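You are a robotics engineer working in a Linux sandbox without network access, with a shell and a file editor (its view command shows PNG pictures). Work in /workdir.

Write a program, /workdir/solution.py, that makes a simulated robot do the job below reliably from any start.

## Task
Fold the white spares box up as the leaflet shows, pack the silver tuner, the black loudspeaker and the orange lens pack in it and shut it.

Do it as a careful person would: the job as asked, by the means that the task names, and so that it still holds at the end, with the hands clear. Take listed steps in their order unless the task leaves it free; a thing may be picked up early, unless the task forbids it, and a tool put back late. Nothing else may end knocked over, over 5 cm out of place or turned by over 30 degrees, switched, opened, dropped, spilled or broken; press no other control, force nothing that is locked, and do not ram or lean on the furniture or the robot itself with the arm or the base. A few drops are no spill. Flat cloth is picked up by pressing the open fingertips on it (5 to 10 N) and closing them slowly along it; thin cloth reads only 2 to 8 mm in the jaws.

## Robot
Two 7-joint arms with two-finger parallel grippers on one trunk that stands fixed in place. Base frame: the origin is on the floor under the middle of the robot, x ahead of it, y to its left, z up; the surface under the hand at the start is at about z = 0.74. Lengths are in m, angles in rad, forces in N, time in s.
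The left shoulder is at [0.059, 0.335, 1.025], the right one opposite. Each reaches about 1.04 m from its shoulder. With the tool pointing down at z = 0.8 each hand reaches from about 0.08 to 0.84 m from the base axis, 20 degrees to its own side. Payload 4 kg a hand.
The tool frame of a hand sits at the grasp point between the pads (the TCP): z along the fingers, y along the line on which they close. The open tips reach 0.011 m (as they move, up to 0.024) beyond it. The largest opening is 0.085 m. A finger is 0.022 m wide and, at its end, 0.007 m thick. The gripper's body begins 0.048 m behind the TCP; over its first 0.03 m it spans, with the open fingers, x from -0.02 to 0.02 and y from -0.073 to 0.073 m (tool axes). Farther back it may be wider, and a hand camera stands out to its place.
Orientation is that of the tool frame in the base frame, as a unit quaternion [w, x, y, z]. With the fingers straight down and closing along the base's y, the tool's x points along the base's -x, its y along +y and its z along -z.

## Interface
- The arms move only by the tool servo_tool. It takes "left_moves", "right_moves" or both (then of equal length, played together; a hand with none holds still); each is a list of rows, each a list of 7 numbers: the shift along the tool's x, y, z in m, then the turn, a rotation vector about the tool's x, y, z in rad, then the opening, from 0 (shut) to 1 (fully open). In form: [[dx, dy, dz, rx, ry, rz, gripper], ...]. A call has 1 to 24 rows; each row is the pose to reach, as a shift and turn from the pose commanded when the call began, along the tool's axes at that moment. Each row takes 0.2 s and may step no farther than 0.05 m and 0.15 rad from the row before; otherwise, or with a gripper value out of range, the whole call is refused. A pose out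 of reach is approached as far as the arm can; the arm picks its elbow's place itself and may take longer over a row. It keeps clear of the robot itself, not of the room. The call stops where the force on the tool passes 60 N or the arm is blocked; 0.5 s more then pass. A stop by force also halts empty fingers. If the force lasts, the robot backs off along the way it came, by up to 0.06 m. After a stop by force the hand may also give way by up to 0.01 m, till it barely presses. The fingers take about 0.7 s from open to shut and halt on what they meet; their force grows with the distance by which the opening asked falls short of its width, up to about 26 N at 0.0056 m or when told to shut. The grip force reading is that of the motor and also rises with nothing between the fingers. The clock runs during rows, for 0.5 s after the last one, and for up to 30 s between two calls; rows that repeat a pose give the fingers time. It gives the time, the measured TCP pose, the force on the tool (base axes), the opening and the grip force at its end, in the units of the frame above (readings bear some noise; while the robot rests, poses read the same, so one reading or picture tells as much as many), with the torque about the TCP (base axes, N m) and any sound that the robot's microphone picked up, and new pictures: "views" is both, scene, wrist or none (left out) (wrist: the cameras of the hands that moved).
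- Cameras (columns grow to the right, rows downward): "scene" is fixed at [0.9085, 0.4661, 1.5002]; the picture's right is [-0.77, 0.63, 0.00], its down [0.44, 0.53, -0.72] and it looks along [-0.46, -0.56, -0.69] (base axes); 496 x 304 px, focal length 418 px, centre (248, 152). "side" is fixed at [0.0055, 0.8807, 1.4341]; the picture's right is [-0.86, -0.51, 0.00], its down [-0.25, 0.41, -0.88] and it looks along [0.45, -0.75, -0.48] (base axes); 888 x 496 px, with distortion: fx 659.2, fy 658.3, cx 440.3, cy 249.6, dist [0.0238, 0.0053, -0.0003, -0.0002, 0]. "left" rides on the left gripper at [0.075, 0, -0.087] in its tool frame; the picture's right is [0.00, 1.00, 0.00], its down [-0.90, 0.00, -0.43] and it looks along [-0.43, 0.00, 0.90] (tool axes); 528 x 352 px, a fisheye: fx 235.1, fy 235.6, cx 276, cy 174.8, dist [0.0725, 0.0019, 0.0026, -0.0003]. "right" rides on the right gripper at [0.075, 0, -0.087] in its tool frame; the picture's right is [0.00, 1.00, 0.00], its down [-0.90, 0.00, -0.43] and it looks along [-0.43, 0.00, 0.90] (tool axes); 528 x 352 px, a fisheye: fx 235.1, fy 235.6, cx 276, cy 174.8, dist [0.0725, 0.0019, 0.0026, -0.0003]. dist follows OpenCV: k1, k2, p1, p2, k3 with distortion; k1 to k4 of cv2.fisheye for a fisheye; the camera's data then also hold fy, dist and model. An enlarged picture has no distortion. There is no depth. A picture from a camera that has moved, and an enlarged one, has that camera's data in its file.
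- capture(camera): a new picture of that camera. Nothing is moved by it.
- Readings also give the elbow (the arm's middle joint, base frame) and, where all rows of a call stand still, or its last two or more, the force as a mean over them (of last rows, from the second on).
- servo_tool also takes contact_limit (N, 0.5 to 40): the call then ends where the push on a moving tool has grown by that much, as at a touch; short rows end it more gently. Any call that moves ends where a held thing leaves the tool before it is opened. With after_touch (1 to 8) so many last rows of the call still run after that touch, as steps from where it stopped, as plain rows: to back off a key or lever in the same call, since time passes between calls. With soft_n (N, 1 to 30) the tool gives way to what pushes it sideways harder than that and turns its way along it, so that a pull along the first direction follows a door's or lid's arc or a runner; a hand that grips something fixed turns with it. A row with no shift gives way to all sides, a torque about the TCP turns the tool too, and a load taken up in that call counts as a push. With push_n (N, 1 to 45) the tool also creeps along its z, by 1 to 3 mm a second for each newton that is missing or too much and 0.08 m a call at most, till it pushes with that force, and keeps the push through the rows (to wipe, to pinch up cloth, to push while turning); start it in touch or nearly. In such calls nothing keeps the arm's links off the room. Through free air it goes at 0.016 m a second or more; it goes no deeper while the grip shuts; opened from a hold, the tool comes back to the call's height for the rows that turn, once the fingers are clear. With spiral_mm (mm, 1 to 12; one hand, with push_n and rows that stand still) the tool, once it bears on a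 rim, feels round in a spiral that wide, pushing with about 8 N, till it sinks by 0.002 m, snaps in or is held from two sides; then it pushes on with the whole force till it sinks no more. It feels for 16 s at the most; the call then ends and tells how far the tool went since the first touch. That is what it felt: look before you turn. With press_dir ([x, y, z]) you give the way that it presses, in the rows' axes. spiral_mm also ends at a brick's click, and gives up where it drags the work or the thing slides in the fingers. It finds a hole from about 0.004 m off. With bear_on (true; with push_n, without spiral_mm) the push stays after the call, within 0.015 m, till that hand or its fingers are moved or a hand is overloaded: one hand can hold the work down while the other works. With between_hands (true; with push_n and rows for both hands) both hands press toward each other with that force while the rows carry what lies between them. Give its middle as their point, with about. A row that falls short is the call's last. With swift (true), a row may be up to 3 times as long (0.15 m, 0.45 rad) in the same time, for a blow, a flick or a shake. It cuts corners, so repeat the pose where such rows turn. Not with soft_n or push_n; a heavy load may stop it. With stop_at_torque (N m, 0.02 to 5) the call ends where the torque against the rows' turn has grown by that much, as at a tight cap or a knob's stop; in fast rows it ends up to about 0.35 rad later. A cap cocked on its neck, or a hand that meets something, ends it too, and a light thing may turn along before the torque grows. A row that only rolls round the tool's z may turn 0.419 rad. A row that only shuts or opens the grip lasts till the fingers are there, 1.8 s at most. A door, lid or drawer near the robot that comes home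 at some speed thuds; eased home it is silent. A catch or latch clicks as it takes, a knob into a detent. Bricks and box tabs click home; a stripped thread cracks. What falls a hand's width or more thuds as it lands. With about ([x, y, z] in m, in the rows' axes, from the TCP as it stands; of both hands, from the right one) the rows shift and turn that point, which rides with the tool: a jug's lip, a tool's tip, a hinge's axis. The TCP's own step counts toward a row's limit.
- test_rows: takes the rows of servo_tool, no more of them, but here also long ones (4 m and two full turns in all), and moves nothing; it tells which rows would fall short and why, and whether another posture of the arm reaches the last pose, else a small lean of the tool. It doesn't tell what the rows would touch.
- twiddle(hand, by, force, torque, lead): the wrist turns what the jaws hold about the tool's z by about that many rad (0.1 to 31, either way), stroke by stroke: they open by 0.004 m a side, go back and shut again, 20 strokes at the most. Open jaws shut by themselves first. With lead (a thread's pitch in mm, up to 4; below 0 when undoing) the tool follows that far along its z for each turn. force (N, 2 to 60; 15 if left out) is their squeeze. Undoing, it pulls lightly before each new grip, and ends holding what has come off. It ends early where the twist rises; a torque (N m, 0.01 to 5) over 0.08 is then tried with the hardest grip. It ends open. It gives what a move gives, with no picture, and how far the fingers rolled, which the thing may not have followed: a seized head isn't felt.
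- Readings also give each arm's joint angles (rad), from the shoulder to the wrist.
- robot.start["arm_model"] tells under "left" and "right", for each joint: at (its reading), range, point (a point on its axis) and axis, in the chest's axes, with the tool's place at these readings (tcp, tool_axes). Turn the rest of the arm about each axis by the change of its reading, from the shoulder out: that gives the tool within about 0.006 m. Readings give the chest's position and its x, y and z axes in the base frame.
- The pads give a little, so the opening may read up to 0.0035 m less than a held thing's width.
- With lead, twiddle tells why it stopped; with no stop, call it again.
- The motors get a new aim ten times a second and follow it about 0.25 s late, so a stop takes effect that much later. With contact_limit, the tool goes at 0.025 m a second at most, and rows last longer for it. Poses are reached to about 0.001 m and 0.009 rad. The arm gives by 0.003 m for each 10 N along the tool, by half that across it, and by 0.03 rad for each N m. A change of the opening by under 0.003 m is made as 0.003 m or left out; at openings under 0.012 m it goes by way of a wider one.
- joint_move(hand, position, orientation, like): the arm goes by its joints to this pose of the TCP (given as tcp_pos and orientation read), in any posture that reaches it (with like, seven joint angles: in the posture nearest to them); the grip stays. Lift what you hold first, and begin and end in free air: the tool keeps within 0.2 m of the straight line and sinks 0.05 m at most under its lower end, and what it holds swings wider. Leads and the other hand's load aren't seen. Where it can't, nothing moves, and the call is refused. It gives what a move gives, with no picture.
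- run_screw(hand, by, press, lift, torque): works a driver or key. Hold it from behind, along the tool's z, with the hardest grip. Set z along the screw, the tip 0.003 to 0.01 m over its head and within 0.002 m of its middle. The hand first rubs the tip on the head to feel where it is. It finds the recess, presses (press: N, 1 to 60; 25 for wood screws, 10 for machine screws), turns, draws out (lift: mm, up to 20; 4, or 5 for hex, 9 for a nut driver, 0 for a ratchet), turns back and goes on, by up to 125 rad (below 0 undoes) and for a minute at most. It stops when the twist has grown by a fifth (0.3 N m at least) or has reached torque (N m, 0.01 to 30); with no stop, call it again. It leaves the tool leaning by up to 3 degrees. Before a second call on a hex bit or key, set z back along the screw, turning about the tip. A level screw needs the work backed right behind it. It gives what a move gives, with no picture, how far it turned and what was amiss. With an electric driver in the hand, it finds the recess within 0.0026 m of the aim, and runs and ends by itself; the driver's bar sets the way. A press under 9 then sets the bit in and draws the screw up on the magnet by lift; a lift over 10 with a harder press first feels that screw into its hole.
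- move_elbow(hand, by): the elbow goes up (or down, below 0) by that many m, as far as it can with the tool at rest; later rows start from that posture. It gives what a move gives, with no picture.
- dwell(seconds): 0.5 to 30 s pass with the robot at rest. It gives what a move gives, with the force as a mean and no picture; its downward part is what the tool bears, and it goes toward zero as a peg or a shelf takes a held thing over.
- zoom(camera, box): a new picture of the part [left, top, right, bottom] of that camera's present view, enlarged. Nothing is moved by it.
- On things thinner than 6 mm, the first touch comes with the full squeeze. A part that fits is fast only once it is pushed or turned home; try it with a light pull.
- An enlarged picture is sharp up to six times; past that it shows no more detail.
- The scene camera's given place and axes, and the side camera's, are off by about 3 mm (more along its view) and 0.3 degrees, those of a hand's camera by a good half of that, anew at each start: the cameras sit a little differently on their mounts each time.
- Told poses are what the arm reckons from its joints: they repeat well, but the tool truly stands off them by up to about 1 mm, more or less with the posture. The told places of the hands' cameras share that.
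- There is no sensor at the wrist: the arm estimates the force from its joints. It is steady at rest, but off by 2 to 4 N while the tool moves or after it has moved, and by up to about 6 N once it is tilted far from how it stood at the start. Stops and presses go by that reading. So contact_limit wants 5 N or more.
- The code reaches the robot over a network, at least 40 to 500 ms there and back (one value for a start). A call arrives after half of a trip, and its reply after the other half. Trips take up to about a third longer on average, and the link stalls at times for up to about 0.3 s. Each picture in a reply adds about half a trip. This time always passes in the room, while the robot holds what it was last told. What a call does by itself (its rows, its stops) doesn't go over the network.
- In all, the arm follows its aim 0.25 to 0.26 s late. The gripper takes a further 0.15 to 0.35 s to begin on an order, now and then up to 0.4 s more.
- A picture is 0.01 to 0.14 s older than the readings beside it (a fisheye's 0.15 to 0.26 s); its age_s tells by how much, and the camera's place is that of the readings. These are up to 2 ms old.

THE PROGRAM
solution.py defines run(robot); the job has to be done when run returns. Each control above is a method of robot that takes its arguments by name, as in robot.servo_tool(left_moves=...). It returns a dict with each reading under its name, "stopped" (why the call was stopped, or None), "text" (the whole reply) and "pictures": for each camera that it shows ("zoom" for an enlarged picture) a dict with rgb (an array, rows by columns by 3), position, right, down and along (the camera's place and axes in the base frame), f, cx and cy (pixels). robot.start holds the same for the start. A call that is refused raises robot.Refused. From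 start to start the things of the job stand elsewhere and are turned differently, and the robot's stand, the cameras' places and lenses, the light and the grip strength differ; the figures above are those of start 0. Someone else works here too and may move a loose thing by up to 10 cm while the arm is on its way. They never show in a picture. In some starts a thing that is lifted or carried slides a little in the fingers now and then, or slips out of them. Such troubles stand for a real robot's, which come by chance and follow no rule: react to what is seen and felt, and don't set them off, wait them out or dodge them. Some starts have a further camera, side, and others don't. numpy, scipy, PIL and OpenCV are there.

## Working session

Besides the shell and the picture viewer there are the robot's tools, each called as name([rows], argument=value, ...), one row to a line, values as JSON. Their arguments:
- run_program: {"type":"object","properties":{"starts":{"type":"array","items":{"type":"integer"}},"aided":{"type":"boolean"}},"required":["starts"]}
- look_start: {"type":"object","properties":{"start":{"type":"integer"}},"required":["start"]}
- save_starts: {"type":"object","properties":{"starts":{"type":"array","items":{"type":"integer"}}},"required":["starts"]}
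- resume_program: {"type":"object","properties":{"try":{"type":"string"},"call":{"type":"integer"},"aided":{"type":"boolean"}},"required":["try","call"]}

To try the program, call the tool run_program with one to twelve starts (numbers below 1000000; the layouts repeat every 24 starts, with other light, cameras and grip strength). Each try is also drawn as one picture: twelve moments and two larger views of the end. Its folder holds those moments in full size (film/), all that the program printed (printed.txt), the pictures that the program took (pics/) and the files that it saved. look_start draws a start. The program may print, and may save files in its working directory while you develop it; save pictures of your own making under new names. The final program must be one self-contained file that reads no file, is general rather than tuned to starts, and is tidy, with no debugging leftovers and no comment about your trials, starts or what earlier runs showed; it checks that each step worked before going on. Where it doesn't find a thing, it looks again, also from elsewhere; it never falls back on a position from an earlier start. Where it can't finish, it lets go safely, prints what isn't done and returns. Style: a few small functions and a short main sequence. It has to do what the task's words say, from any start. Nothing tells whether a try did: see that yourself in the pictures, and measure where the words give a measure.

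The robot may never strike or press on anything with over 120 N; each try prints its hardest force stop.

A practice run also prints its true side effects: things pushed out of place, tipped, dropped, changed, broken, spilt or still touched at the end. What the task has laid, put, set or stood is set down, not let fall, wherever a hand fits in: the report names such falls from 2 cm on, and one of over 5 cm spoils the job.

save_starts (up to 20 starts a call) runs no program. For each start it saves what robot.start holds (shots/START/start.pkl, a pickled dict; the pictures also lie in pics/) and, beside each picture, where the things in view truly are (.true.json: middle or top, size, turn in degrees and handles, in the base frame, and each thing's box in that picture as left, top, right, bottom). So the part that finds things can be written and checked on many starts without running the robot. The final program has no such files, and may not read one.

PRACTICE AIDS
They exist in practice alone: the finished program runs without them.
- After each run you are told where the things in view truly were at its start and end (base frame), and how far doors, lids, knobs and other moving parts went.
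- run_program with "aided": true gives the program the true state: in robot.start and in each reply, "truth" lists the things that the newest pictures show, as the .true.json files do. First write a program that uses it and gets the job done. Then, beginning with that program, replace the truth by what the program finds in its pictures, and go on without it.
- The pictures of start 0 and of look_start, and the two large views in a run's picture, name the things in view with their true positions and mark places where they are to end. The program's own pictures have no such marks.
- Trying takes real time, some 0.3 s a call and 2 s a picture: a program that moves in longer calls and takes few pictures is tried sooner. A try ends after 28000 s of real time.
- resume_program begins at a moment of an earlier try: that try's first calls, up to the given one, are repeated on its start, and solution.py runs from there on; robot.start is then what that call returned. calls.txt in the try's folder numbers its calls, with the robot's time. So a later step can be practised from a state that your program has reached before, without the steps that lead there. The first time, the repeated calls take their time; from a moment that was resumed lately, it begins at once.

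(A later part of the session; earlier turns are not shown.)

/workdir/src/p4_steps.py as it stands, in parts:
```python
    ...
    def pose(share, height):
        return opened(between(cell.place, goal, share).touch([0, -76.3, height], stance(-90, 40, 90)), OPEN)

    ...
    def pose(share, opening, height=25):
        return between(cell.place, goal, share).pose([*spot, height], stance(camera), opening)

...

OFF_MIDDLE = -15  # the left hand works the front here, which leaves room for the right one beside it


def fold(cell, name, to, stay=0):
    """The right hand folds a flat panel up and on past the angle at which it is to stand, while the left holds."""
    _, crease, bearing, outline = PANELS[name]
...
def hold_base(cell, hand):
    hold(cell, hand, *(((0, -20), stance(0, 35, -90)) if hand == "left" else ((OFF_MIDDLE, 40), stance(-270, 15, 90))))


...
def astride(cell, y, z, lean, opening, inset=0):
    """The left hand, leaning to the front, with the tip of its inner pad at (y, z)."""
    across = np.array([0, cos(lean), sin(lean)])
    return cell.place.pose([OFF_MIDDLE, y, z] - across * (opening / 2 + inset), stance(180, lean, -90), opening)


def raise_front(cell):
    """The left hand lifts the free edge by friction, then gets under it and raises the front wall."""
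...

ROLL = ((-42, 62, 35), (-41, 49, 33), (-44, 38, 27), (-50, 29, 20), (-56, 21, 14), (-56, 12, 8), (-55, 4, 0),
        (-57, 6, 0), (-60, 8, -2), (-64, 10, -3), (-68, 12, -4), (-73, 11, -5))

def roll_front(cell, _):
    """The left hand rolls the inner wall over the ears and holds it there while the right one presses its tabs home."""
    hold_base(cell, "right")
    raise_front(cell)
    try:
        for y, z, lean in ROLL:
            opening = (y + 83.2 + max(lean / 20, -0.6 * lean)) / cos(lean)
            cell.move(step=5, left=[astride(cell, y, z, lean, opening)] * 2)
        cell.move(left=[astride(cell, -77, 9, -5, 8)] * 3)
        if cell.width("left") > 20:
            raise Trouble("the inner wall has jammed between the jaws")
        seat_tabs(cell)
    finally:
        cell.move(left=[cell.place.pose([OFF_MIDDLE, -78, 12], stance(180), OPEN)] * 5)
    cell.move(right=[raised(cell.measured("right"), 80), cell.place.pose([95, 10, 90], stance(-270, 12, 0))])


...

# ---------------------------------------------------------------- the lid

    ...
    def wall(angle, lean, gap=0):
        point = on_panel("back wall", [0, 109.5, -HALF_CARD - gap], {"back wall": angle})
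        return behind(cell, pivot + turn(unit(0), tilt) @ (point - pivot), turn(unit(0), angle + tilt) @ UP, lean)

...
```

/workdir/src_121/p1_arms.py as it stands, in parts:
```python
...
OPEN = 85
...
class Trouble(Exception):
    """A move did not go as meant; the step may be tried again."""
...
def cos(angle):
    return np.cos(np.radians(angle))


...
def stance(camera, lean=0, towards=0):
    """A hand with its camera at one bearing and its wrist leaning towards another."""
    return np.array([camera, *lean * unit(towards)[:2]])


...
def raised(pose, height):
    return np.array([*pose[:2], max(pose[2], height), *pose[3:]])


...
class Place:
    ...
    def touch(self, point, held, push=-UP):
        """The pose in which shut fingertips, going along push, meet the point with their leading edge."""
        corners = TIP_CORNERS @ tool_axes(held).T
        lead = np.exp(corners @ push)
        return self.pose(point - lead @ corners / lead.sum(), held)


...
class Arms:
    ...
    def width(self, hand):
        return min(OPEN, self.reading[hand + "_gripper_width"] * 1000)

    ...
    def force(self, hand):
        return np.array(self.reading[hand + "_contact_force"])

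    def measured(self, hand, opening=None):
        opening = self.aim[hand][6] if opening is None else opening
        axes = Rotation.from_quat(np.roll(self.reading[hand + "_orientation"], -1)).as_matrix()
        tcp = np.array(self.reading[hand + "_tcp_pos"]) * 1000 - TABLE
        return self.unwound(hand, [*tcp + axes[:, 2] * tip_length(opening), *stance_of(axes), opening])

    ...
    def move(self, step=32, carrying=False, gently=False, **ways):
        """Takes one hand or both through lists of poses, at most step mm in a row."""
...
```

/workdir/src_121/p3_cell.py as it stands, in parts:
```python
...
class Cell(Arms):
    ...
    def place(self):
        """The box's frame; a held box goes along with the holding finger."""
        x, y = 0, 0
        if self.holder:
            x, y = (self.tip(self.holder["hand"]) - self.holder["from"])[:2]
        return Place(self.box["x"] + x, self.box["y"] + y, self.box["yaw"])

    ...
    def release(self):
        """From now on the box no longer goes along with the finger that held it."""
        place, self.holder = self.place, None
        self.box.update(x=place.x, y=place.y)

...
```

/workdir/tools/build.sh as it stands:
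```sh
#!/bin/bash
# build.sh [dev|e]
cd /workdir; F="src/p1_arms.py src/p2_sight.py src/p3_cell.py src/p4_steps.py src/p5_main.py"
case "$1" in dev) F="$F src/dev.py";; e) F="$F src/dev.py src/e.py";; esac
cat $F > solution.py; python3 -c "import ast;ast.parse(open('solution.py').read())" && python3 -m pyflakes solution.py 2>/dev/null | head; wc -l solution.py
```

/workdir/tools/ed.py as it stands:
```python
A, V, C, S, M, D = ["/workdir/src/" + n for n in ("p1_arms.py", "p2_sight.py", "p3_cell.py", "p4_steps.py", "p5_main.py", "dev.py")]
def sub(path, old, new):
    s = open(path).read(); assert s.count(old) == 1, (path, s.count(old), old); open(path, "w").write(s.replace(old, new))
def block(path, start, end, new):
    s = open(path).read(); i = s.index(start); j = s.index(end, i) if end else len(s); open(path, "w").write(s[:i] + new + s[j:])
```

```bash
cd /workdir; grep -E "TRIAL|trial|press|EXC" runs/122*/log.txt | sed -E 's/^\[[0-9]+\] [0-9]+s //' | awk '!/F\[-?[0-3],-?[0-3],-?[0-3]\]w0 box/ || /EXC/' | cut -c1-125 | head -70
```

```text
TRIAL [ 0.0000000e+00  2.1431319e-15 -3.5000000e+01] 32
trial:1353: L[0,-15,4]F[1,-1,35]w0 R[146,11,0]F[15,-1,8]w0 box[-1,0,1]y0t0 
trial:1353 EXC stopped in row 2 (left hand): the force on the tool passed i: L[0,-15,5]F[0,1,3]w0 R[144,13,0]F[-2,1,2]w0 box[
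TRIAL [ 0.0000000e+00  2.1431319e-15 -3.5000000e+01] 38
trial:1353: L[0,-16,4]F[0,0,35]w1 R[146,10,0]F[16,-2,10]w0 box[-1,2,1]y0t0 
trial:1353: L[0,-16,4]F[-6,2,34]w1 R[144,13,0]F[21,2,11]w0 box[-2,2,1]y1t0 
trial:1353: L[0,-16,4]F[-10,1,33]w1 R[142,15,0]F[28,5,13]w0 box[-4,2,1]y3t0 
trial:1353 EXC stopped in row 3 (left hand): the force on the tool passed i: L[0,-16,5]F[0,2,2]w1 R[-152,11,3]F[0,0,0]w0 box[
TRIAL [-9.0000000e+01  2.1431319e-15 -3.5000000e+01] 32
trial:1353: L[-1,-11,9]F[0,2,31]w0 R[145,10,0]F[15,-1,9]w0 box[-1,-1,1]y1t0 
trial:1353: L[-1,-11,9]F[-6,2,29]w0 R[144,13,0]F[19,2,10]w0 box[-3,0,1]y2t0 
trial:1353: L[-1,-11,8]F[-10,3,26]w0 R[140,15,0]F[24,3,13]w0 box[-6,0,1]y2t0 
trial:1353: L[-1,-11,8]F[2,-4,32]w0 R[-152,13,3]F[-14,2,0]w0 box[-6,1,1]y1t0 FS=2 
trial:1353: L[-1,-11,9]F[9,-4,35]w0 R[-147,14,6]F[-22,4,0]w0 box[-1,1,1]y-0t0 FS=5 
trial:1353: L[-1,-11,8]F[11,-3,35]w0 R[-123,7,2]F[-1,-2,5]w0 box[4,0,1]y-1t0 FS=0 
trial:1353: L[-1,-11,9]F[1,0,31]w0 R[149,12,0]F[11,0,6]w0 box[3,1,1]y-0t0 
trial:1353: L[-1,-11,9]F[-7,1,28]w0 R[147,16,0]F[20,2,10]w0 box[0,1,1]y1t0 
trial:1353: L[-1,-11,9]F[-11,-2,27]w0 R[139,17,0]F[24,4,11]w0 box[-8,1,1]y2t0 
trial:1353: L[-1,-11,9]F[1,-4,32]w0 R[-153,13,3]F[-14,3,0]w0 box[-7,1,1]y1t0 FS=3 
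trial:1353 EXC stopped in row 3 (left hand): the force on the tool passed i: L[-1,-11,9]F[1,3,1]w0 R[-152,12,3]F[-1,0,1]w0 bo
TRIAL [ 0.0000000e+00  1.2246468e-15 -2.0000000e+01] 32
trial:1353: L[2,-14,3]F[1,-3,34]w0 R[145,10,0]F[16,-1,9]w0 box[-1,0,1]y1t0 
trial:1353 EXC stopped in row 2 (left hand): the force on the tool passed i: L[2,-14,4]F[-1,0,2]w0 R[145,11,0]F[0,0,1]w0 box[
```

```bash
cd /workdir
python3 - <<'EOF'
import sys; sys.path.insert(0,'tools')
from ed import *
block(S,"ROLL = (","def roll_front",'')
sub(S,'''OFF_MIDDLE = -15  # the left hand works the front here, which leaves room for the right one beside it
''','''OFF_MIDDLE = -15  # the left hand works the front here, which leaves room for the right one beside it
# y and z of the inner pad's tip and the hand's lean: round the fold, down past the wall's edge, then up to the front
ROLL = ((-42, 62, 35), (-41, 49, 33), (-44, 38, 27), (-50, 29, 20), (-56, 21, 14), (-56, 12, 8), (-55, 4, 0),
        (-57, 6, 0), (-60, 8, -2), (-64, 10, -3), (-68, 12, -4), (-73, 11, -5))
''')
block(S,"def roll_front","# ---------------------------------------------------------------- the lid",'''def beside_fold(cell):
    return cell.place.pose([95, 10, 90], stance(-270, 12, 0))


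def seat_tabs(cell):
    """The right hand leaves the base and presses down on the rolled wall."""
    def on_fold(height):
        return cell.place.touch([69, -77, height], stance(-270, 30, 0))

    cell.release()
    cell.move(right=[raised(cell.aim["right"], 80), beside_fold(cell), on_fold(75), on_fold(58)])
    for depth in (45, 38, 31, 24, 17):
        cell.move(step=4, right=[on_fold(depth)] * 2)
        if cell.force("right")[2] > 34:
            return


def roll_front(cell, _):
    """The left hand rolls the inner wall over the ears and holds it there while the right one presses its tabs home."""
    hold_base(cell, "right")
    raise_front(cell)
    try:
        for y, z, lean in ROLL:
            opening = (y + 83.2 + max(lean / 20, -0.6 * lean)) / cos(lean)
            cell.move(step=5, left=[astride(cell, y, z, lean, opening)] * 2)
        cell.move(left=[astride(cell, -77, 9, -5, 8)] * 3)
        if cell.width("left") > 20:
            raise Trouble("the inner wall has jammed between the jaws")
        seat_tabs(cell)
    finally:
        cell.move(left=[cell.place.pose([OFF_MIDDLE, -78, 12], stance(180), OPEN)] * 5)
    cell.move(right=[raised(cell.measured("right"), 80), beside_fold(cell)])


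''')
EOF
sh tools/build.sh dev
```

```text
1347 solution.py
```

run_program(starts=[53,54,55,56,57,58], aided=true)

```text
start 53: the program ran to its end; ended at 736 s after 311 calls; force stops 0; side effects: none; picture: runs/123_start53/film.png
truly, at the start (base frame, m): white spares box middle [0.543, -0.268, 0.741], turned 146.0 degrees; silver tuner middle [0.552, 0.082, 0.748], turned 99.0 degrees; white spares box inside top [0.542, -0.27, 0.743], turned 146.0 degrees; black loudspeaker middle [0.695, -0.048, 0.749], turned 148.0 degrees; orange lens pack middle [0.672, 0.052, 0.75], turned 174.0 degrees; white spares box back wall middle [0.484, -0.357, 0.741], turned to -0.0 degrees (shut 90.0, open 0.0); white spares box left back ear middle [0.577, -0.418, 0.741], turned to 0.0 degrees (shut 90.0, open 0.0); white spares box left side middle [0.635, -0.33, 0.741], turned to 0.0 degrees (shut 90.0, open 0.0); white spares box right back ear middle [0.392, -0.295, 0.741], turned to 0.0 degrees (shut 90.0, open 0.0); white spares box right side middle [0.45, -0.207, 0.741], turned to 0.0 degrees (shut 90.0, open 0.0); white spares box lid middle [0.428, -0.441, 0.741], turned to 0.0 degrees (shut 90.0, open 0.0); white spares box front wall middle [0.601, -0.18, 0.741], turned to -0.0 degrees (shut 90.0, open 0.0); white spares box left lid wing middle [0.511, -0.499, 0.741], turned to 0.0 degrees (shut 90.0, open 0.0); white spares box left front ear middle [0.695, -0.24, 0.741], turned to -0.0 degrees (shut 90.0, open 0.0); white spares box right front ear middle [0.509, -0.117, 0.741], turned to -0.0 degrees (shut 90.0, open 0.0); white spares box wall top middle [0.617, -0.156, 0.741], turned to -0.0 degrees (shut 90.0, open 0.0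)
truly, at the end (base frame, m): white spares box middle [0.507, -0.077, 0.741], turned -180.0 degrees; silver tuner middle [0.54, -0.056, 0.751], turned -179.0 degrees; white spares box inside top [0.507, -0.078, 0.743], turned -180.0 degrees; black loudspeaker middle [0.51, -0.116, 0.752], turned -180.0 degrees; orange lens pack middle [0.471, -0.059, 0.753], turned 180.0 degrees; black panel frame middle [0.466, 0.315, 0.744], turned -90.0 degrees; white spares box right back ear middle [0.448, -0.155, 0.765], turned to 89.5 degrees (shut 90.0, open 0.0); white spares box back wall middle [0.507, -0.159, 0.766], turned to 87.6 degrees (shut 90.0, open 0.0); white spares box wall top middle [0.506, 0.002, 0.79], turned to 92.2 degrees (shut 90.0, open 0.0); small diffuser middle [0.646, 0.305, 0.761], turned -90.0 degrees; white spares box lid middle [0.507, -0.084, 0.788], turned to 94.4 degrees (shut 90.0, open 0.0); white spares box left back ear middle [0.566, -0.155, 0.766], turned to 89.4 degrees (shut 90.0, open 0.0); white spares box front wall middle [0.506, 0.005, 0.766], turned to 89.4 degrees (shut 90.0, open 0.0); plate rest middle [0.646, 0.305, 0.75], turned -90.0 degrees; white spares box right lid wing middle [0.428, -0.081, 0.769], turned to 99.1 degrees (shut 90.0, open 0.0); white spares box inner wall middle [0.506, -0.002, 0.766], turned to 87.0 degrees (shut 90.0, open 0.0)
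truly, parts that move: white spares box back wall turns from 90 (shut) to 0 (open) degrees: -0 at the start, -1.8 to 90.5 on the way, 87.6 at the end; white spares box left back ear turns from 90 (shut) to 0 (open) degrees: 0 at the start, -78.5 to 167.7 on the way, 89.4 at the end; white spares box left side turns from 90 (shut) to 0 (open) degrees: 0 at the start, 0 to 161.1 on the way, 89.7 at the end; white spares box right back ear turns from 90 (shut) to 0 (open) degrees: 0 at the start, -78.5 to 170.2 on the way, 89.5 at the end; white spares box right side turns from 90 (shut) to 0 (open) degrees: 0 at the start, 0 to 161 on the way, 91.4 at the end; white spares box lid turns from 90 (shut) to 0 (open) degrees: 0 at the start, -1.2 to 94.4 on the way, 94.4 at the end; white spares box front wall turns from 90 (shut) to 0 (open) degrees: -0 at the start, -0.1 to 90.6 on the way, 89.4 at the end; white spares box left lid wing turns from 90 (shut) to 0 (open) degrees: 0 at the start, 0 to 169.5 on the way, 100.6 at the end
The box is folded, packed and shut.

start 54: the program ran to its end; ended at 625 s after 297 calls; force stops 0; side effects: none; picture: runs/123_start54/film.png
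truly, at the start (base frame, m): white spares box middle [0.527, -0.063, 0.741], turned 168.0 degrees; silver tuner middle [0.386, 0.232, 0.748], turned -5.0 degrees; white spares box inside top [0.526, -0.065, 0.743], turned 168.0 degrees; black loudspeaker middle [0.353, 0.073, 0.749], turned -36.0 degrees; orange lens pack middle [0.582, 0.191, 0.75], turned -94.0 degrees; white spares box back wall middle [0.505, -0.167, 0.741], turned to -0.0 degrees (shut 90.0, open 0.0); white spares box lid middle [0.484, -0.266, 0.741], turned to 0.0 degrees (shut 90.0, open 0.0); white spares box left back ear middle [0.614, -0.189, 0.741], turned to 0.0 degrees (shut 90.0, open 0.0); white spares box right back ear middle [0.396, -0.144, 0.741], turned to 0.0 degrees (shut 90.0, open 0.0); white spares box left lid wing middle [0.582, -0.29, 0.741], turned to 0.0 degrees (shut 90.0, open 0.0); white spares box left side middle [0.635, -0.086, 0.741], turned to 0.0 degrees (shut 90.0, open 0.0); white spares box right lid wing middle [0.385, -0.249, 0.741], turned to 0.0 degrees (shut 90.0, open 0.0); white spares box right side middle [0.418, -0.04, 0.741], turned to 0.0 degrees (shut 90.0, open 0.0); white spares box inner wall middle [0.56, 0.095, 0.741], turned to 0.0 degrees (shut 90.0, open 0.0); small diffuser middle [0.596, 0.405, 0.761], turned -90.0 degrees; white spares box lid flap middle [0.465, -0.361, 0.741], turned to 0.0 degrees (shut 90.0, open 0.0)
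truly, at the end (base frame, m): white spares box middle [0.455, -0.012, 0.741], turned -180.0 degrees; silver tuner middle [0.497, 0.008, 0.751], turned 0.0 degrees; white spares box inside top [0.455, -0.014, 0.743], turned -180.0 degrees; black loudspeaker middle [0.457, -0.049, 0.752], turned 0.0 degrees; orange lens pack middle [0.42, 0.007, 0.753], turned 180.0 degrees; white spares box right back ear middle [0.397, -0.09, 0.766], turned to 89.4 degrees (shut 90.0, open 0.0); white spares box back wall middle [0.456, -0.094, 0.766], turned to 87.6 degrees (shut 90.0, open 0.0); white spares box wall top middle [0.455, 0.067, 0.79], turned to 93.6 degrees (shut 90.0, open 0.0); black panel frame middle [0.416, 0.415, 0.744], turned -90.0 degrees; white spares box lid middle [0.455, -0.019, 0.788], turned to 94.0 degrees (shut 90.0, open 0.0); white spares box left back ear middle [0.515, -0.09, 0.766], turned to 89.4 degrees (shut 90.0, open 0.0); white spares box front wall middle [0.455, 0.07, 0.766], turned to 89.4 degrees (shut 90.0, open 0.0); white spares box inner wall middle [0.455, 0.063, 0.766], turned to 85.5 degrees (shut 90.0, open 0.0); white spares box right lid wing middle [0.376, -0.016, 0.769], turned to 96.5 degrees (shut 90.0, open 0.0); white spares box left front ear middle [0.513, 0.067, 0.766], turned to 89.6 degrees (shut 90.0, open 0.0); white spares box lid flap middle [0.455, 0.058, 0.766], turned to 85.7 degrees (shut 90.0, open 0.0)
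truly, parts that move: white spares box back wall turns from 90 (shut) to 0 (open) degrees: -0 at the start, -2.2 to 90.5 on the way, 87.6 at the end; white spares box lid turns from 90 (shut) to 0 (open) degrees: 0 at the start, -1 to 94 on the way, 94 at the end; white spares box left back ear turns from 90 (shut) to 0 (open) degrees: 0 at the start, -78.9 to 170.4 on the way, 89.4 at the end; white spares box right back ear turns from 90 (shut) to 0 (open) degrees: 0 at the start, -77.4 to 166.8 on the way, 89.4 at the end; white spares box left lid wing turns from 90 (shut) to 0 (open) degrees: 0 at the start, 0 to 168.6 on the way, 98.5 at the end; white spares box left side turns from 90 (shut) to 0 (open) degrees: 0 at the start, 0 to 161.3 on the way, 89.7 at the end; white spares box right lid wing turns from 90 (shut) to 0 (open) degrees: 0 at the start, 0 to 166.3 on the way, 96.5 at the end; white spares box right side turns from 90 (shut) to 0 (open) degrees: 0 at the start, 0 to 160.6 on the way, 90.1 at the end
The box is folded, packed and shut.

start 55: the program ran to its end; ended at 653 s after 294 calls; force stops 0; side effects: none; picture: runs/123_start55/film.png
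truly, at the start (base frame, m): white spares box middle [0.503, -0.184, 0.741], turned 142.0 degrees; silver tuner middle [0.468, 0.061, 0.748], turned 77.0 degrees; white spares box inside top [0.502, -0.186, 0.743], turned 142.0 degrees; black loudspeaker middle [0.565, 0.12, 0.749], turned -92.0 degrees; orange lens pack middle [0.675, 0.073, 0.75], turned 115.0 degrees; white spares box back wall middle [0.438, -0.268, 0.741], turned to -0.0 degrees (shut 90.0, open 0.0); white spares box left back ear middle [0.525, -0.336, 0.741], turned to 0.0 degrees (shut 90.0, open 0.0); white spares box left side middle [0.591, -0.253, 0.741], turned to -0.0 degrees (shut 90.0, open 0.0); white spares box right back ear middle [0.351, -0.199, 0.741], turned to 0.0 degrees (shut 90.0, open 0.0); black panel frame middle [0.466, 0.315, 0.744], turned -90.0 degrees; white spares box right side middle [0.416, -0.116, 0.741], turned to 0.0 degrees (shut 90.0, open 0.0); small diffuser middle [0.646, 0.305, 0.761], turned -90.0 degrees; white spares box lid middle [0.375, -0.347, 0.741], turned to -0.0 degrees (shut 90.0, open 0.0); white spares box front wall middle [0.569, -0.101, 0.741], turned to -0.0 degrees (shut 90.0, open 0.0); white spares box right front ear middle [0.482, -0.031, 0.741], turned to -0.0 degrees (shut 90.0, open 0.0); white spares box left lid wing middle [0.453, -0.412, 0.741], turned to 0.0 degrees (shut 90.0, open 0.0)
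truly, at the end (base frame, m): white spares box middle [0.506, -0.075, 0.741], turned -180.0 degrees; silver tuner middle [0.546, -0.056, 0.751], turned 0.0 degrees; white spares box inside top [0.506, -0.077, 0.743], turned -180.0 degrees; black loudspeaker middle [0.507, -0.114, 0.752], turned -180.0 degrees; orange lens pack middle [0.467, -0.056, 0.753], turned 180.0 degrees; black panel frame middle [0.466, 0.315, 0.744], turned -90.0 degrees; white spares box right back ear middle [0.448, -0.153, 0.766], turned to 89.5 degrees (shut 90.0, open 0.0); white spares box back wall middle [0.506, -0.157, 0.766], turned to 87.6 degrees (shut 90.0, open 0.0); white spares box wall top middle [0.506, 0.004, 0.79], turned to 92.9 degrees (shut 90.0, open 0.0); small diffuser middle [0.646, 0.305, 0.761], turned -90.0 degrees; white spares box lid middle [0.506, -0.082, 0.788], turned to 94.3 degrees (shut 90.0, open 0.0); white spares box left back ear middle [0.565, -0.153, 0.766], turned to 89.4 degrees (shut 90.0, open 0.0); white spares box front wall middle [0.506, 0.007, 0.766], turned to 89.4 degrees (shut 90.0, open 0.0); white spares box inner wall middle [0.506, 0.0, 0.766], turned to 86.3 degrees (shut 90.0, open 0.0); white spares box right lid wing middle [0.427, -0.079, 0.769], turned to 98.6 degrees (shut 90.0, open 0.0); white spares box left front ear middle [0.563, 0.004, 0.766], turned to 89.6 degrees (shut 90.0, open 0.0)
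truly, parts that move: white spares box back wall turns from 90 (shut) to 0 (open) degrees: -0 at the start, -2.2 to 90.5 on the way, 87.6 at the end; white spares box left back ear turns from 90 (shut) to 0 (open) degrees: 0 at the start, -78.9 to 167.8 on the way, 89.4 at the end; white spares box left side turns from 90 (shut) to 0 (open) degrees: -0 at the start, -0 to 161.3 on the way, 90.1 at the end; white spares box right back ear turns from 90 (shut) to 0 (open) degrees: 0 at the start, -78.5 to 170 on the way, 89.5 at the end; white spares box right side turns from 90 (shut) to 0 (open) degrees: 0 at the start, 0 to 161 on the way, 91 at the end; white spares box lid turns from 90 (shut) to 0 (open) degrees: -0 at the start, -1 to 94.3 on the way, 94.3 at the end; white spares box front wall turns from 90 (shut) to 0 (open) degrees: -0 at the start, -0 to 90.6 on the way, 89.4 at the end; white spares box right front ear turns from 90 (shut) to 0 (open) degrees: -0 at the start, -78.5 to 171.8 on the way, 89.6 at the end
The box is folded, packed and shut.

start 56: the program ran to its end; ended at 546 s after 283 calls; force stops 0; side effects: none; picture: runs/123_start56/film.png
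truly, at the start (base frame, m): white spares box middle [0.497, -0.181, 0.741], turned -153.0 degrees; silver tuner middle [0.499, 0.118, 0.748], turned 96.0 degrees; white spares box inside top [0.498, -0.182, 0.743], turned -153.0 degrees; black loudspeaker middle [0.404, 0.141, 0.749], turned -113.0 degrees; orange lens pack middle [0.692, 0.031, 0.75], turned 92.0 degrees; black panel frame middle [0.466, 0.365, 0.744], turned -90.0 degrees; small diffuser middle [0.646, 0.355, 0.761], turned -90.0 degrees; white spares box right back ear middle [0.447, -0.326, 0.741], turned to 0.0 degrees (shut 90.0, open 0.0); white spares box back wall middle [0.546, -0.276, 0.741], turned to -0.0 degrees (shut 90.0, open 0.0); white spares box right side middle [0.398, -0.232, 0.741], turned to 0.0 degrees (shut 90.0, open 0.0); white spares box right lid wing middle [0.503, -0.414, 0.741], turned to 0.0 degrees (shut 90.0, open 0.0); white spares box lid middle [0.592, -0.365, 0.741], turned to 0.0 degrees (shut 90.0, open 0.0); white spares box left back ear middle [0.644, -0.224, 0.741], turned to 0.0 degrees (shut 90.0, open 0.0); white spares box right front ear middle [0.35, -0.136, 0.741], turned to -0.0 degrees (shut 90.0, open 0.0); white spares box front wall middle [0.449, -0.086, 0.741], turned to -0.0 degrees (shut 90.0, open 0.0); white spares box left side middle [0.596, -0.13, 0.741], turned to 0.0 degrees (shut 90.0, open 0.0)
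truly, at the end (base frame, m): white spares box middle [0.502, -0.049, 0.741], turned -180.0 degrees; silver tuner middle [0.532, -0.029, 0.751], turned -180.0 degrees; white spares box inside top [0.502, -0.05, 0.743], turned -180.0 degrees; black loudspeaker middle [0.503, -0.087, 0.752], turned -179.0 degrees; orange lens pack middle [0.465, -0.029, 0.753], turned 180.0 degrees; white spares box right back ear middle [0.443, -0.127, 0.766], turned to 89.4 degrees (shut 90.0, open 0.0); white spares box back wall middle [0.502, -0.131, 0.766], turned to 87.6 degrees (shut 90.0, open 0.0); black panel frame middle [0.466, 0.365, 0.744], turned -90.0 degrees; white spares box wall top middle [0.502, 0.03, 0.79], turned to 92.5 degrees (shut 90.0, open 0.0); white spares box lid middle [0.502, -0.056, 0.788], turned to 94.1 degrees (shut 90.0, open 0.0); white spares box left back ear middle [0.561, -0.127, 0.766], turned to 89.4 degrees (shut 90.0, open 0.0); white spares box front wall middle [0.502, 0.033, 0.766], turned to 89.4 degrees (shut 90.0, open 0.0); white spares box inner wall middle [0.502, 0.026, 0.766], turned to 86.7 degrees (shut 90.0, open 0.0); small diffuser middle [0.646, 0.355, 0.761], turned -90.0 degrees; white spares box right lid wing middle [0.423, -0.053, 0.769], turned to 98.0 degrees (shut 90.0, open 0.0); white spares box left front ear middle [0.56, 0.03, 0.766], turned to 89.6 degrees (shut 90.0, open 0.0)
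truly, parts that move: white spares box right back ear turns from 90 (shut) to 0 (open) degrees: 0 at the start, -76.9 to 167 on the way, 89.4 at the end; white spares box back wall turns from 90 (shut) to 0 (open) degrees: -0 at the start, -2.1 to 90.5 on the way, 87.6 at the end; white spares box right side turns from 90 (shut) to 0 (open) degrees: 0 at the start, 0 to 160.5 on the way, 89.6 at the end; white spares box right lid wing turns from 90 (shut) to 0 (open) degrees: 0 at the start, 0 to 168.3 on the way, 98 at the end; white spares box lid turns from 90 (shut) to 0 (open) degrees: 0 at the start, -1 to 94.1 on the way, 94.1 at the end; white spares box left back ear turns from 90 (shut) to 0 (open) degrees: 0 at the start, -78.8 to 168.7 on the way, 89.4 at the end; white spares box right front ear turns from 90 (shut) to 0 (open) degrees: -0 at the start, -76.9 to 167.4 on the way, 89.6 at the end; white spares box front wall turns from 90 (shut) to 0 (open) degrees: -0 at the start, -0.1 to 90.6 on the way, 89.4 at the end
The box is folded, packed and shut.

start 57: the program ran to its end; ended at 632 s after 320 calls; force stops 0; side effects: none; picture: runs/123_start57/film.png
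truly, at the start (base frame, m): white spares box middle [0.583, -0.058, 0.741], turned -162.0 degrees; silver tuner middle [0.574, 0.238, 0.748], turned 80.0 degrees; white spares box inside top [0.583, -0.06, 0.743], turned -162.0 degrees; black loudspeaker middle [0.787, 0.237, 0.749], turned 5.0 degrees; orange lens pack middle [0.71, 0.128, 0.75], turned -36.0 degrees; white spares box right back ear middle [0.511, -0.194, 0.741], turned to 0.0 degrees (shut 90.0, open 0.0); white spares box right side middle [0.477, -0.093, 0.741], turned to 0.0 degrees (shut 90.0, open 0.0); white spares box back wall middle [0.616, -0.159, 0.741], turned to -0.0 degrees (shut 90.0, open 0.0); white spares box right lid wing middle [0.553, -0.29, 0.741], turned to 0.0 degrees (shut 90.0, open 0.0); black panel frame middle [0.516, 0.415, 0.744], turned -90.0 degrees; white spares box lid middle [0.648, -0.255, 0.741], turned to 0.0 degrees (shut 90.0, open 0.0); white spares box inner wall middle [0.532, 0.095, 0.741], turned to 0.0 degrees (shut 90.0, open 0.0); white spares box right front ear middle [0.443, 0.009, 0.741], turned to -0.0 degrees (shut 90.0, open 0.0); white spares box left back ear middle [0.721, -0.123, 0.741], turned to 0.0 degrees (shut 90.0, open 0.0); white spares box wall top middle [0.54, 0.069, 0.741], turned to -0.0 degrees (shut 90.0, open 0.0); white spares box front wall middle [0.549, 0.043, 0.741], turned to -0.0 degrees (shut 90.0, open 0.0)
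truly, at the end (base frame, m): white spares box middle [0.554, -0.011, 0.741], turned 180.0 degrees; silver tuner middle [0.598, 0.009, 0.751], turned 0.0 degrees; white spares box inside top [0.554, -0.013, 0.743], turned 180.0 degrees; black loudspeaker middle [0.555, -0.049, 0.752], turned 0.0 degrees; orange lens pack middle [0.52, 0.008, 0.753], turned -1.0 degrees; white spares box right back ear middle [0.495, -0.089, 0.766], turned to 89.4 degrees (shut 90.0, open 0.0); white spares box wall top middle [0.555, 0.068, 0.79], turned to 91.2 degrees (shut 90.0, open 0.0); black panel frame middle [0.516, 0.415, 0.744], turned -90.0 degrees; white spares box back wall middle [0.554, -0.093, 0.766], turned to 87.9 degrees (shut 90.0, open 0.0); white spares box front wall middle [0.555, 0.071, 0.766], turned to 89.4 degrees (shut 90.0, open 0.0); white spares box inner wall middle [0.555, 0.064, 0.766], turned to 87.9 degrees (shut 90.0, open 0.0); white spares box right lid wing middle [0.475, -0.015, 0.769], turned to 97.0 degrees (shut 90.0, open 0.0); white spares box left front ear middle [0.612, 0.067, 0.766], turned to 89.6 degrees (shut 90.0, open 0.0); white spares box right front ear middle [0.497, 0.068, 0.766], turned to 89.6 degrees (shut 90.0, open 0.0); white spares box right side middle [0.468, -0.011, 0.766], turned to 89.6 degrees (shut 90.0, open 0.0); white spares box lid flap middle [0.555, 0.059, 0.765], turned to 85.5 degrees (shut 90.0, open 0.0)
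truly, parts that move: white spares box right back ear turns from 90 (shut) to 0 (open) degrees: 0 at the start, -77.4 to 168.7 on the way, 89.4 at the end; white spares box right side turns from 90 (shut) to 0 (open) degrees: 0 at the start, 0 to 160.7 on the way, 89.6 at the end; white spares box back wall turns from 90 (shut) to 0 (open) degrees: -0 at the start, -2.1 to 90.5 on the way, 87.9 at the end; white spares box right lid wing turns from 90 (shut) to 0 (open) degrees: 0 at the start, 0 to 167.4 on the way, 97 at the end; white spares box lid turns from 90 (shut) to 0 (open) degrees: 0 at the start, -1.1 to 94.2 on the way, 94.2 at the end; white spares box inner wall turns from 90 (shut) to 0 (open) degrees: 0 at the start, 0 to 109.5 on the way, 87.9 at the end; white spares box right front ear turns from 90 (shut) to 0 (open) degrees: -0 at the start, -77.4 to 168.6 on the way, 89.6 at the end; white spares box left back ear turns from 90 (shut) to 0 (open) degrees: 0 at the start, -78.5 to 168 on the way, 89.4 at the end
carry: the black loudspeaker is no longer where it was
The box is folded, packed and shut.

start 58: the program ran to its end; ended at 558 s after 288 calls; force stops 0; side effects: none; picture: runs/123_start58/film.png
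truly, at the start (base frame, m): white spares box middle [0.627, -0.091, 0.741], turned -170.0 degrees; silver tuner middle [0.494, 0.158, 0.748], turned 156.0 degrees; white spares box inside top [0.627, -0.093, 0.743], turned -170.0 degrees; black loudspeaker middle [0.457, 0.229, 0.749], turned -164.0 degrees; orange lens pack middle [0.726, 0.119, 0.75], turned 176.0 degrees; white spares box right side middle [0.517, -0.111, 0.741], turned to 0.0 degrees (shut 90.0, open 0.0); white spares box right back ear middle [0.536, -0.215, 0.741], turned to 0.0 degrees (shut 90.0, open 0.0); white spares box inner wall middle [0.599, 0.068, 0.741], turned to 0.0 degrees (shut 90.0, open 0.0); white spares box wall top middle [0.604, 0.041, 0.741], turned to -0.0 degrees (shut 90.0, open 0.0); white spares box back wall middle [0.645, -0.196, 0.741], turned to -0.0 degrees (shut 90.0, open 0.0); white spares box right front ear middle [0.499, -0.005, 0.741], turned to -0.0 degrees (shut 90.0, open 0.0); white spares box right lid wing middle [0.564, -0.316, 0.741], turned to 0.0 degrees (shut 90.0, open 0.0); white spares box front wall middle [0.609, 0.013, 0.741], turned to -0.0 degrees (shut 90.0, open 0.0); white spares box lid middle [0.663, -0.296, 0.741], turned to 0.0 degrees (shut 90.0, open 0.0); white spares box left front ear middle [0.718, 0.034, 0.741], turned to -0.0 degrees (shut 90.0, open 0.0); white spares box left side middle [0.736, -0.072, 0.741], turned to 0.0 degrees (shut 90.0, open 0.0)
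truly, at the end (base frame, m): white spares box middle [0.551, 0.034, 0.741], turned -180.0 degrees; silver tuner middle [0.581, 0.052, 0.751], turned -179.0 degrees; white spares box inside top [0.551, 0.033, 0.743], turned -180.0 degrees; black loudspeaker middle [0.552, -0.006, 0.752], turned -179.0 degrees; orange lens pack middle [0.514, 0.051, 0.753], turned -180.0 degrees; white spares box right back ear middle [0.492, -0.045, 0.766], turned to 89.6 degrees (shut 90.0, open 0.0); white spares box wall top middle [0.55, 0.113, 0.791], turned to 87.3 degrees (shut 90.0, open 0.0); white spares box back wall middle [0.552, -0.048, 0.766], turned to 87.6 degrees (shut 90.0, open 0.0); black panel frame middle [0.516, 0.465, 0.744], turned -90.0 degrees; white spares box front wall middle [0.55, 0.116, 0.766], turned to 89.4 degrees (shut 90.0, open 0.0); white spares box inner wall middle [0.55, 0.109, 0.767], turned to 91.9 degrees (shut 90.0, open 0.0); white spares box right lid wing middle [0.472, 0.029, 0.769], turned to 98.6 degrees (shut 90.0, open 0.0); white spares box left front ear middle [0.608, 0.113, 0.766], turned to 89.6 degrees (shut 90.0, open 0.0); white spares box lid flap middle [0.55, 0.104, 0.765], turned to 85.2 degrees (shut 90.0, open 0.0); white spares box right front ear middle [0.493, 0.112, 0.766], turned to 89.6 degrees (shut 90.0, open 0.0); white spares box right side middle [0.464, 0.034, 0.766], turned to 89.6 degrees (shut 90.0, open 0.0)
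truly, parts that move: white spares box right side turns from 90 (shut) to 0 (open) degrees: 0 at the start, 0 to 160.9 on the way, 89.6 at the end; white spares box right back ear turns from 90 (shut) to 0 (open) degrees: 0 at the start, -78.1 to 168.8 on the way, 89.6 at the end; white spares box inner wall turns from 90 (shut) to 0 (open) degrees: 0 at the start, 0 to 120.7 on the way, 91.9 at the end; white spares box wall top turns from 90 (shut) to 0 (open) degrees: -0 at the start, -0 to 90.6 on the way, 87.3 at the end; white spares box back wall turns from 90 (shut) to 0 (open) degrees: -0 at the start, -2.3 to 90.5 on the way, 87.6 at the end; white spares box right front ear turns from 90 (shut) to 0 (open) degrees: -0 at the start, -78.1 to 167.9 on the way, 89.6 at the end; white spares box right lid wing turns from 90 (shut) to 0 (open) degrees: 0 at the start, 0 to 169.1 on the way, 98.6 at the end; white spares box front wall turns from 90 (shut) to 0 (open) degrees: -0 at the start, -0 to 90.7 on the way, 89.4 at the end
The box is folded, packed and shut.
```

```bash
cd /workdir && ls src tools && wc -l src/*.py
```

```text
src:
dev.py
e.py
e_drop.py
p1_arms.py
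p2_sight.py
p3_cell.py
p4_steps.py
p5_main.py

tools:
build.sh
cam.py
ed.py
l2.sh
lay.py
lg.sh
mont.py
off.py
pk.sh
pr.sh
rl.sh
roll.py
sm.sh
t1.py
t10.py
t11.py
t12.py
t13.py
t14.py
t15.py
t16.py
t2.py
t3.py
t4.py
t5.py
t6.py
t7.py
t8.py
t9.py
top.py
truth.py
zz.py
  107 src/dev.py
   15 src/e.py
   15 src/e_drop.py
  258 src/p1_arms.py
  233 src/p2_sight.py
  196 src/p3_cell.py
  413 src/p4_steps.py
  140 src/p5_main.py
 1377 total
```

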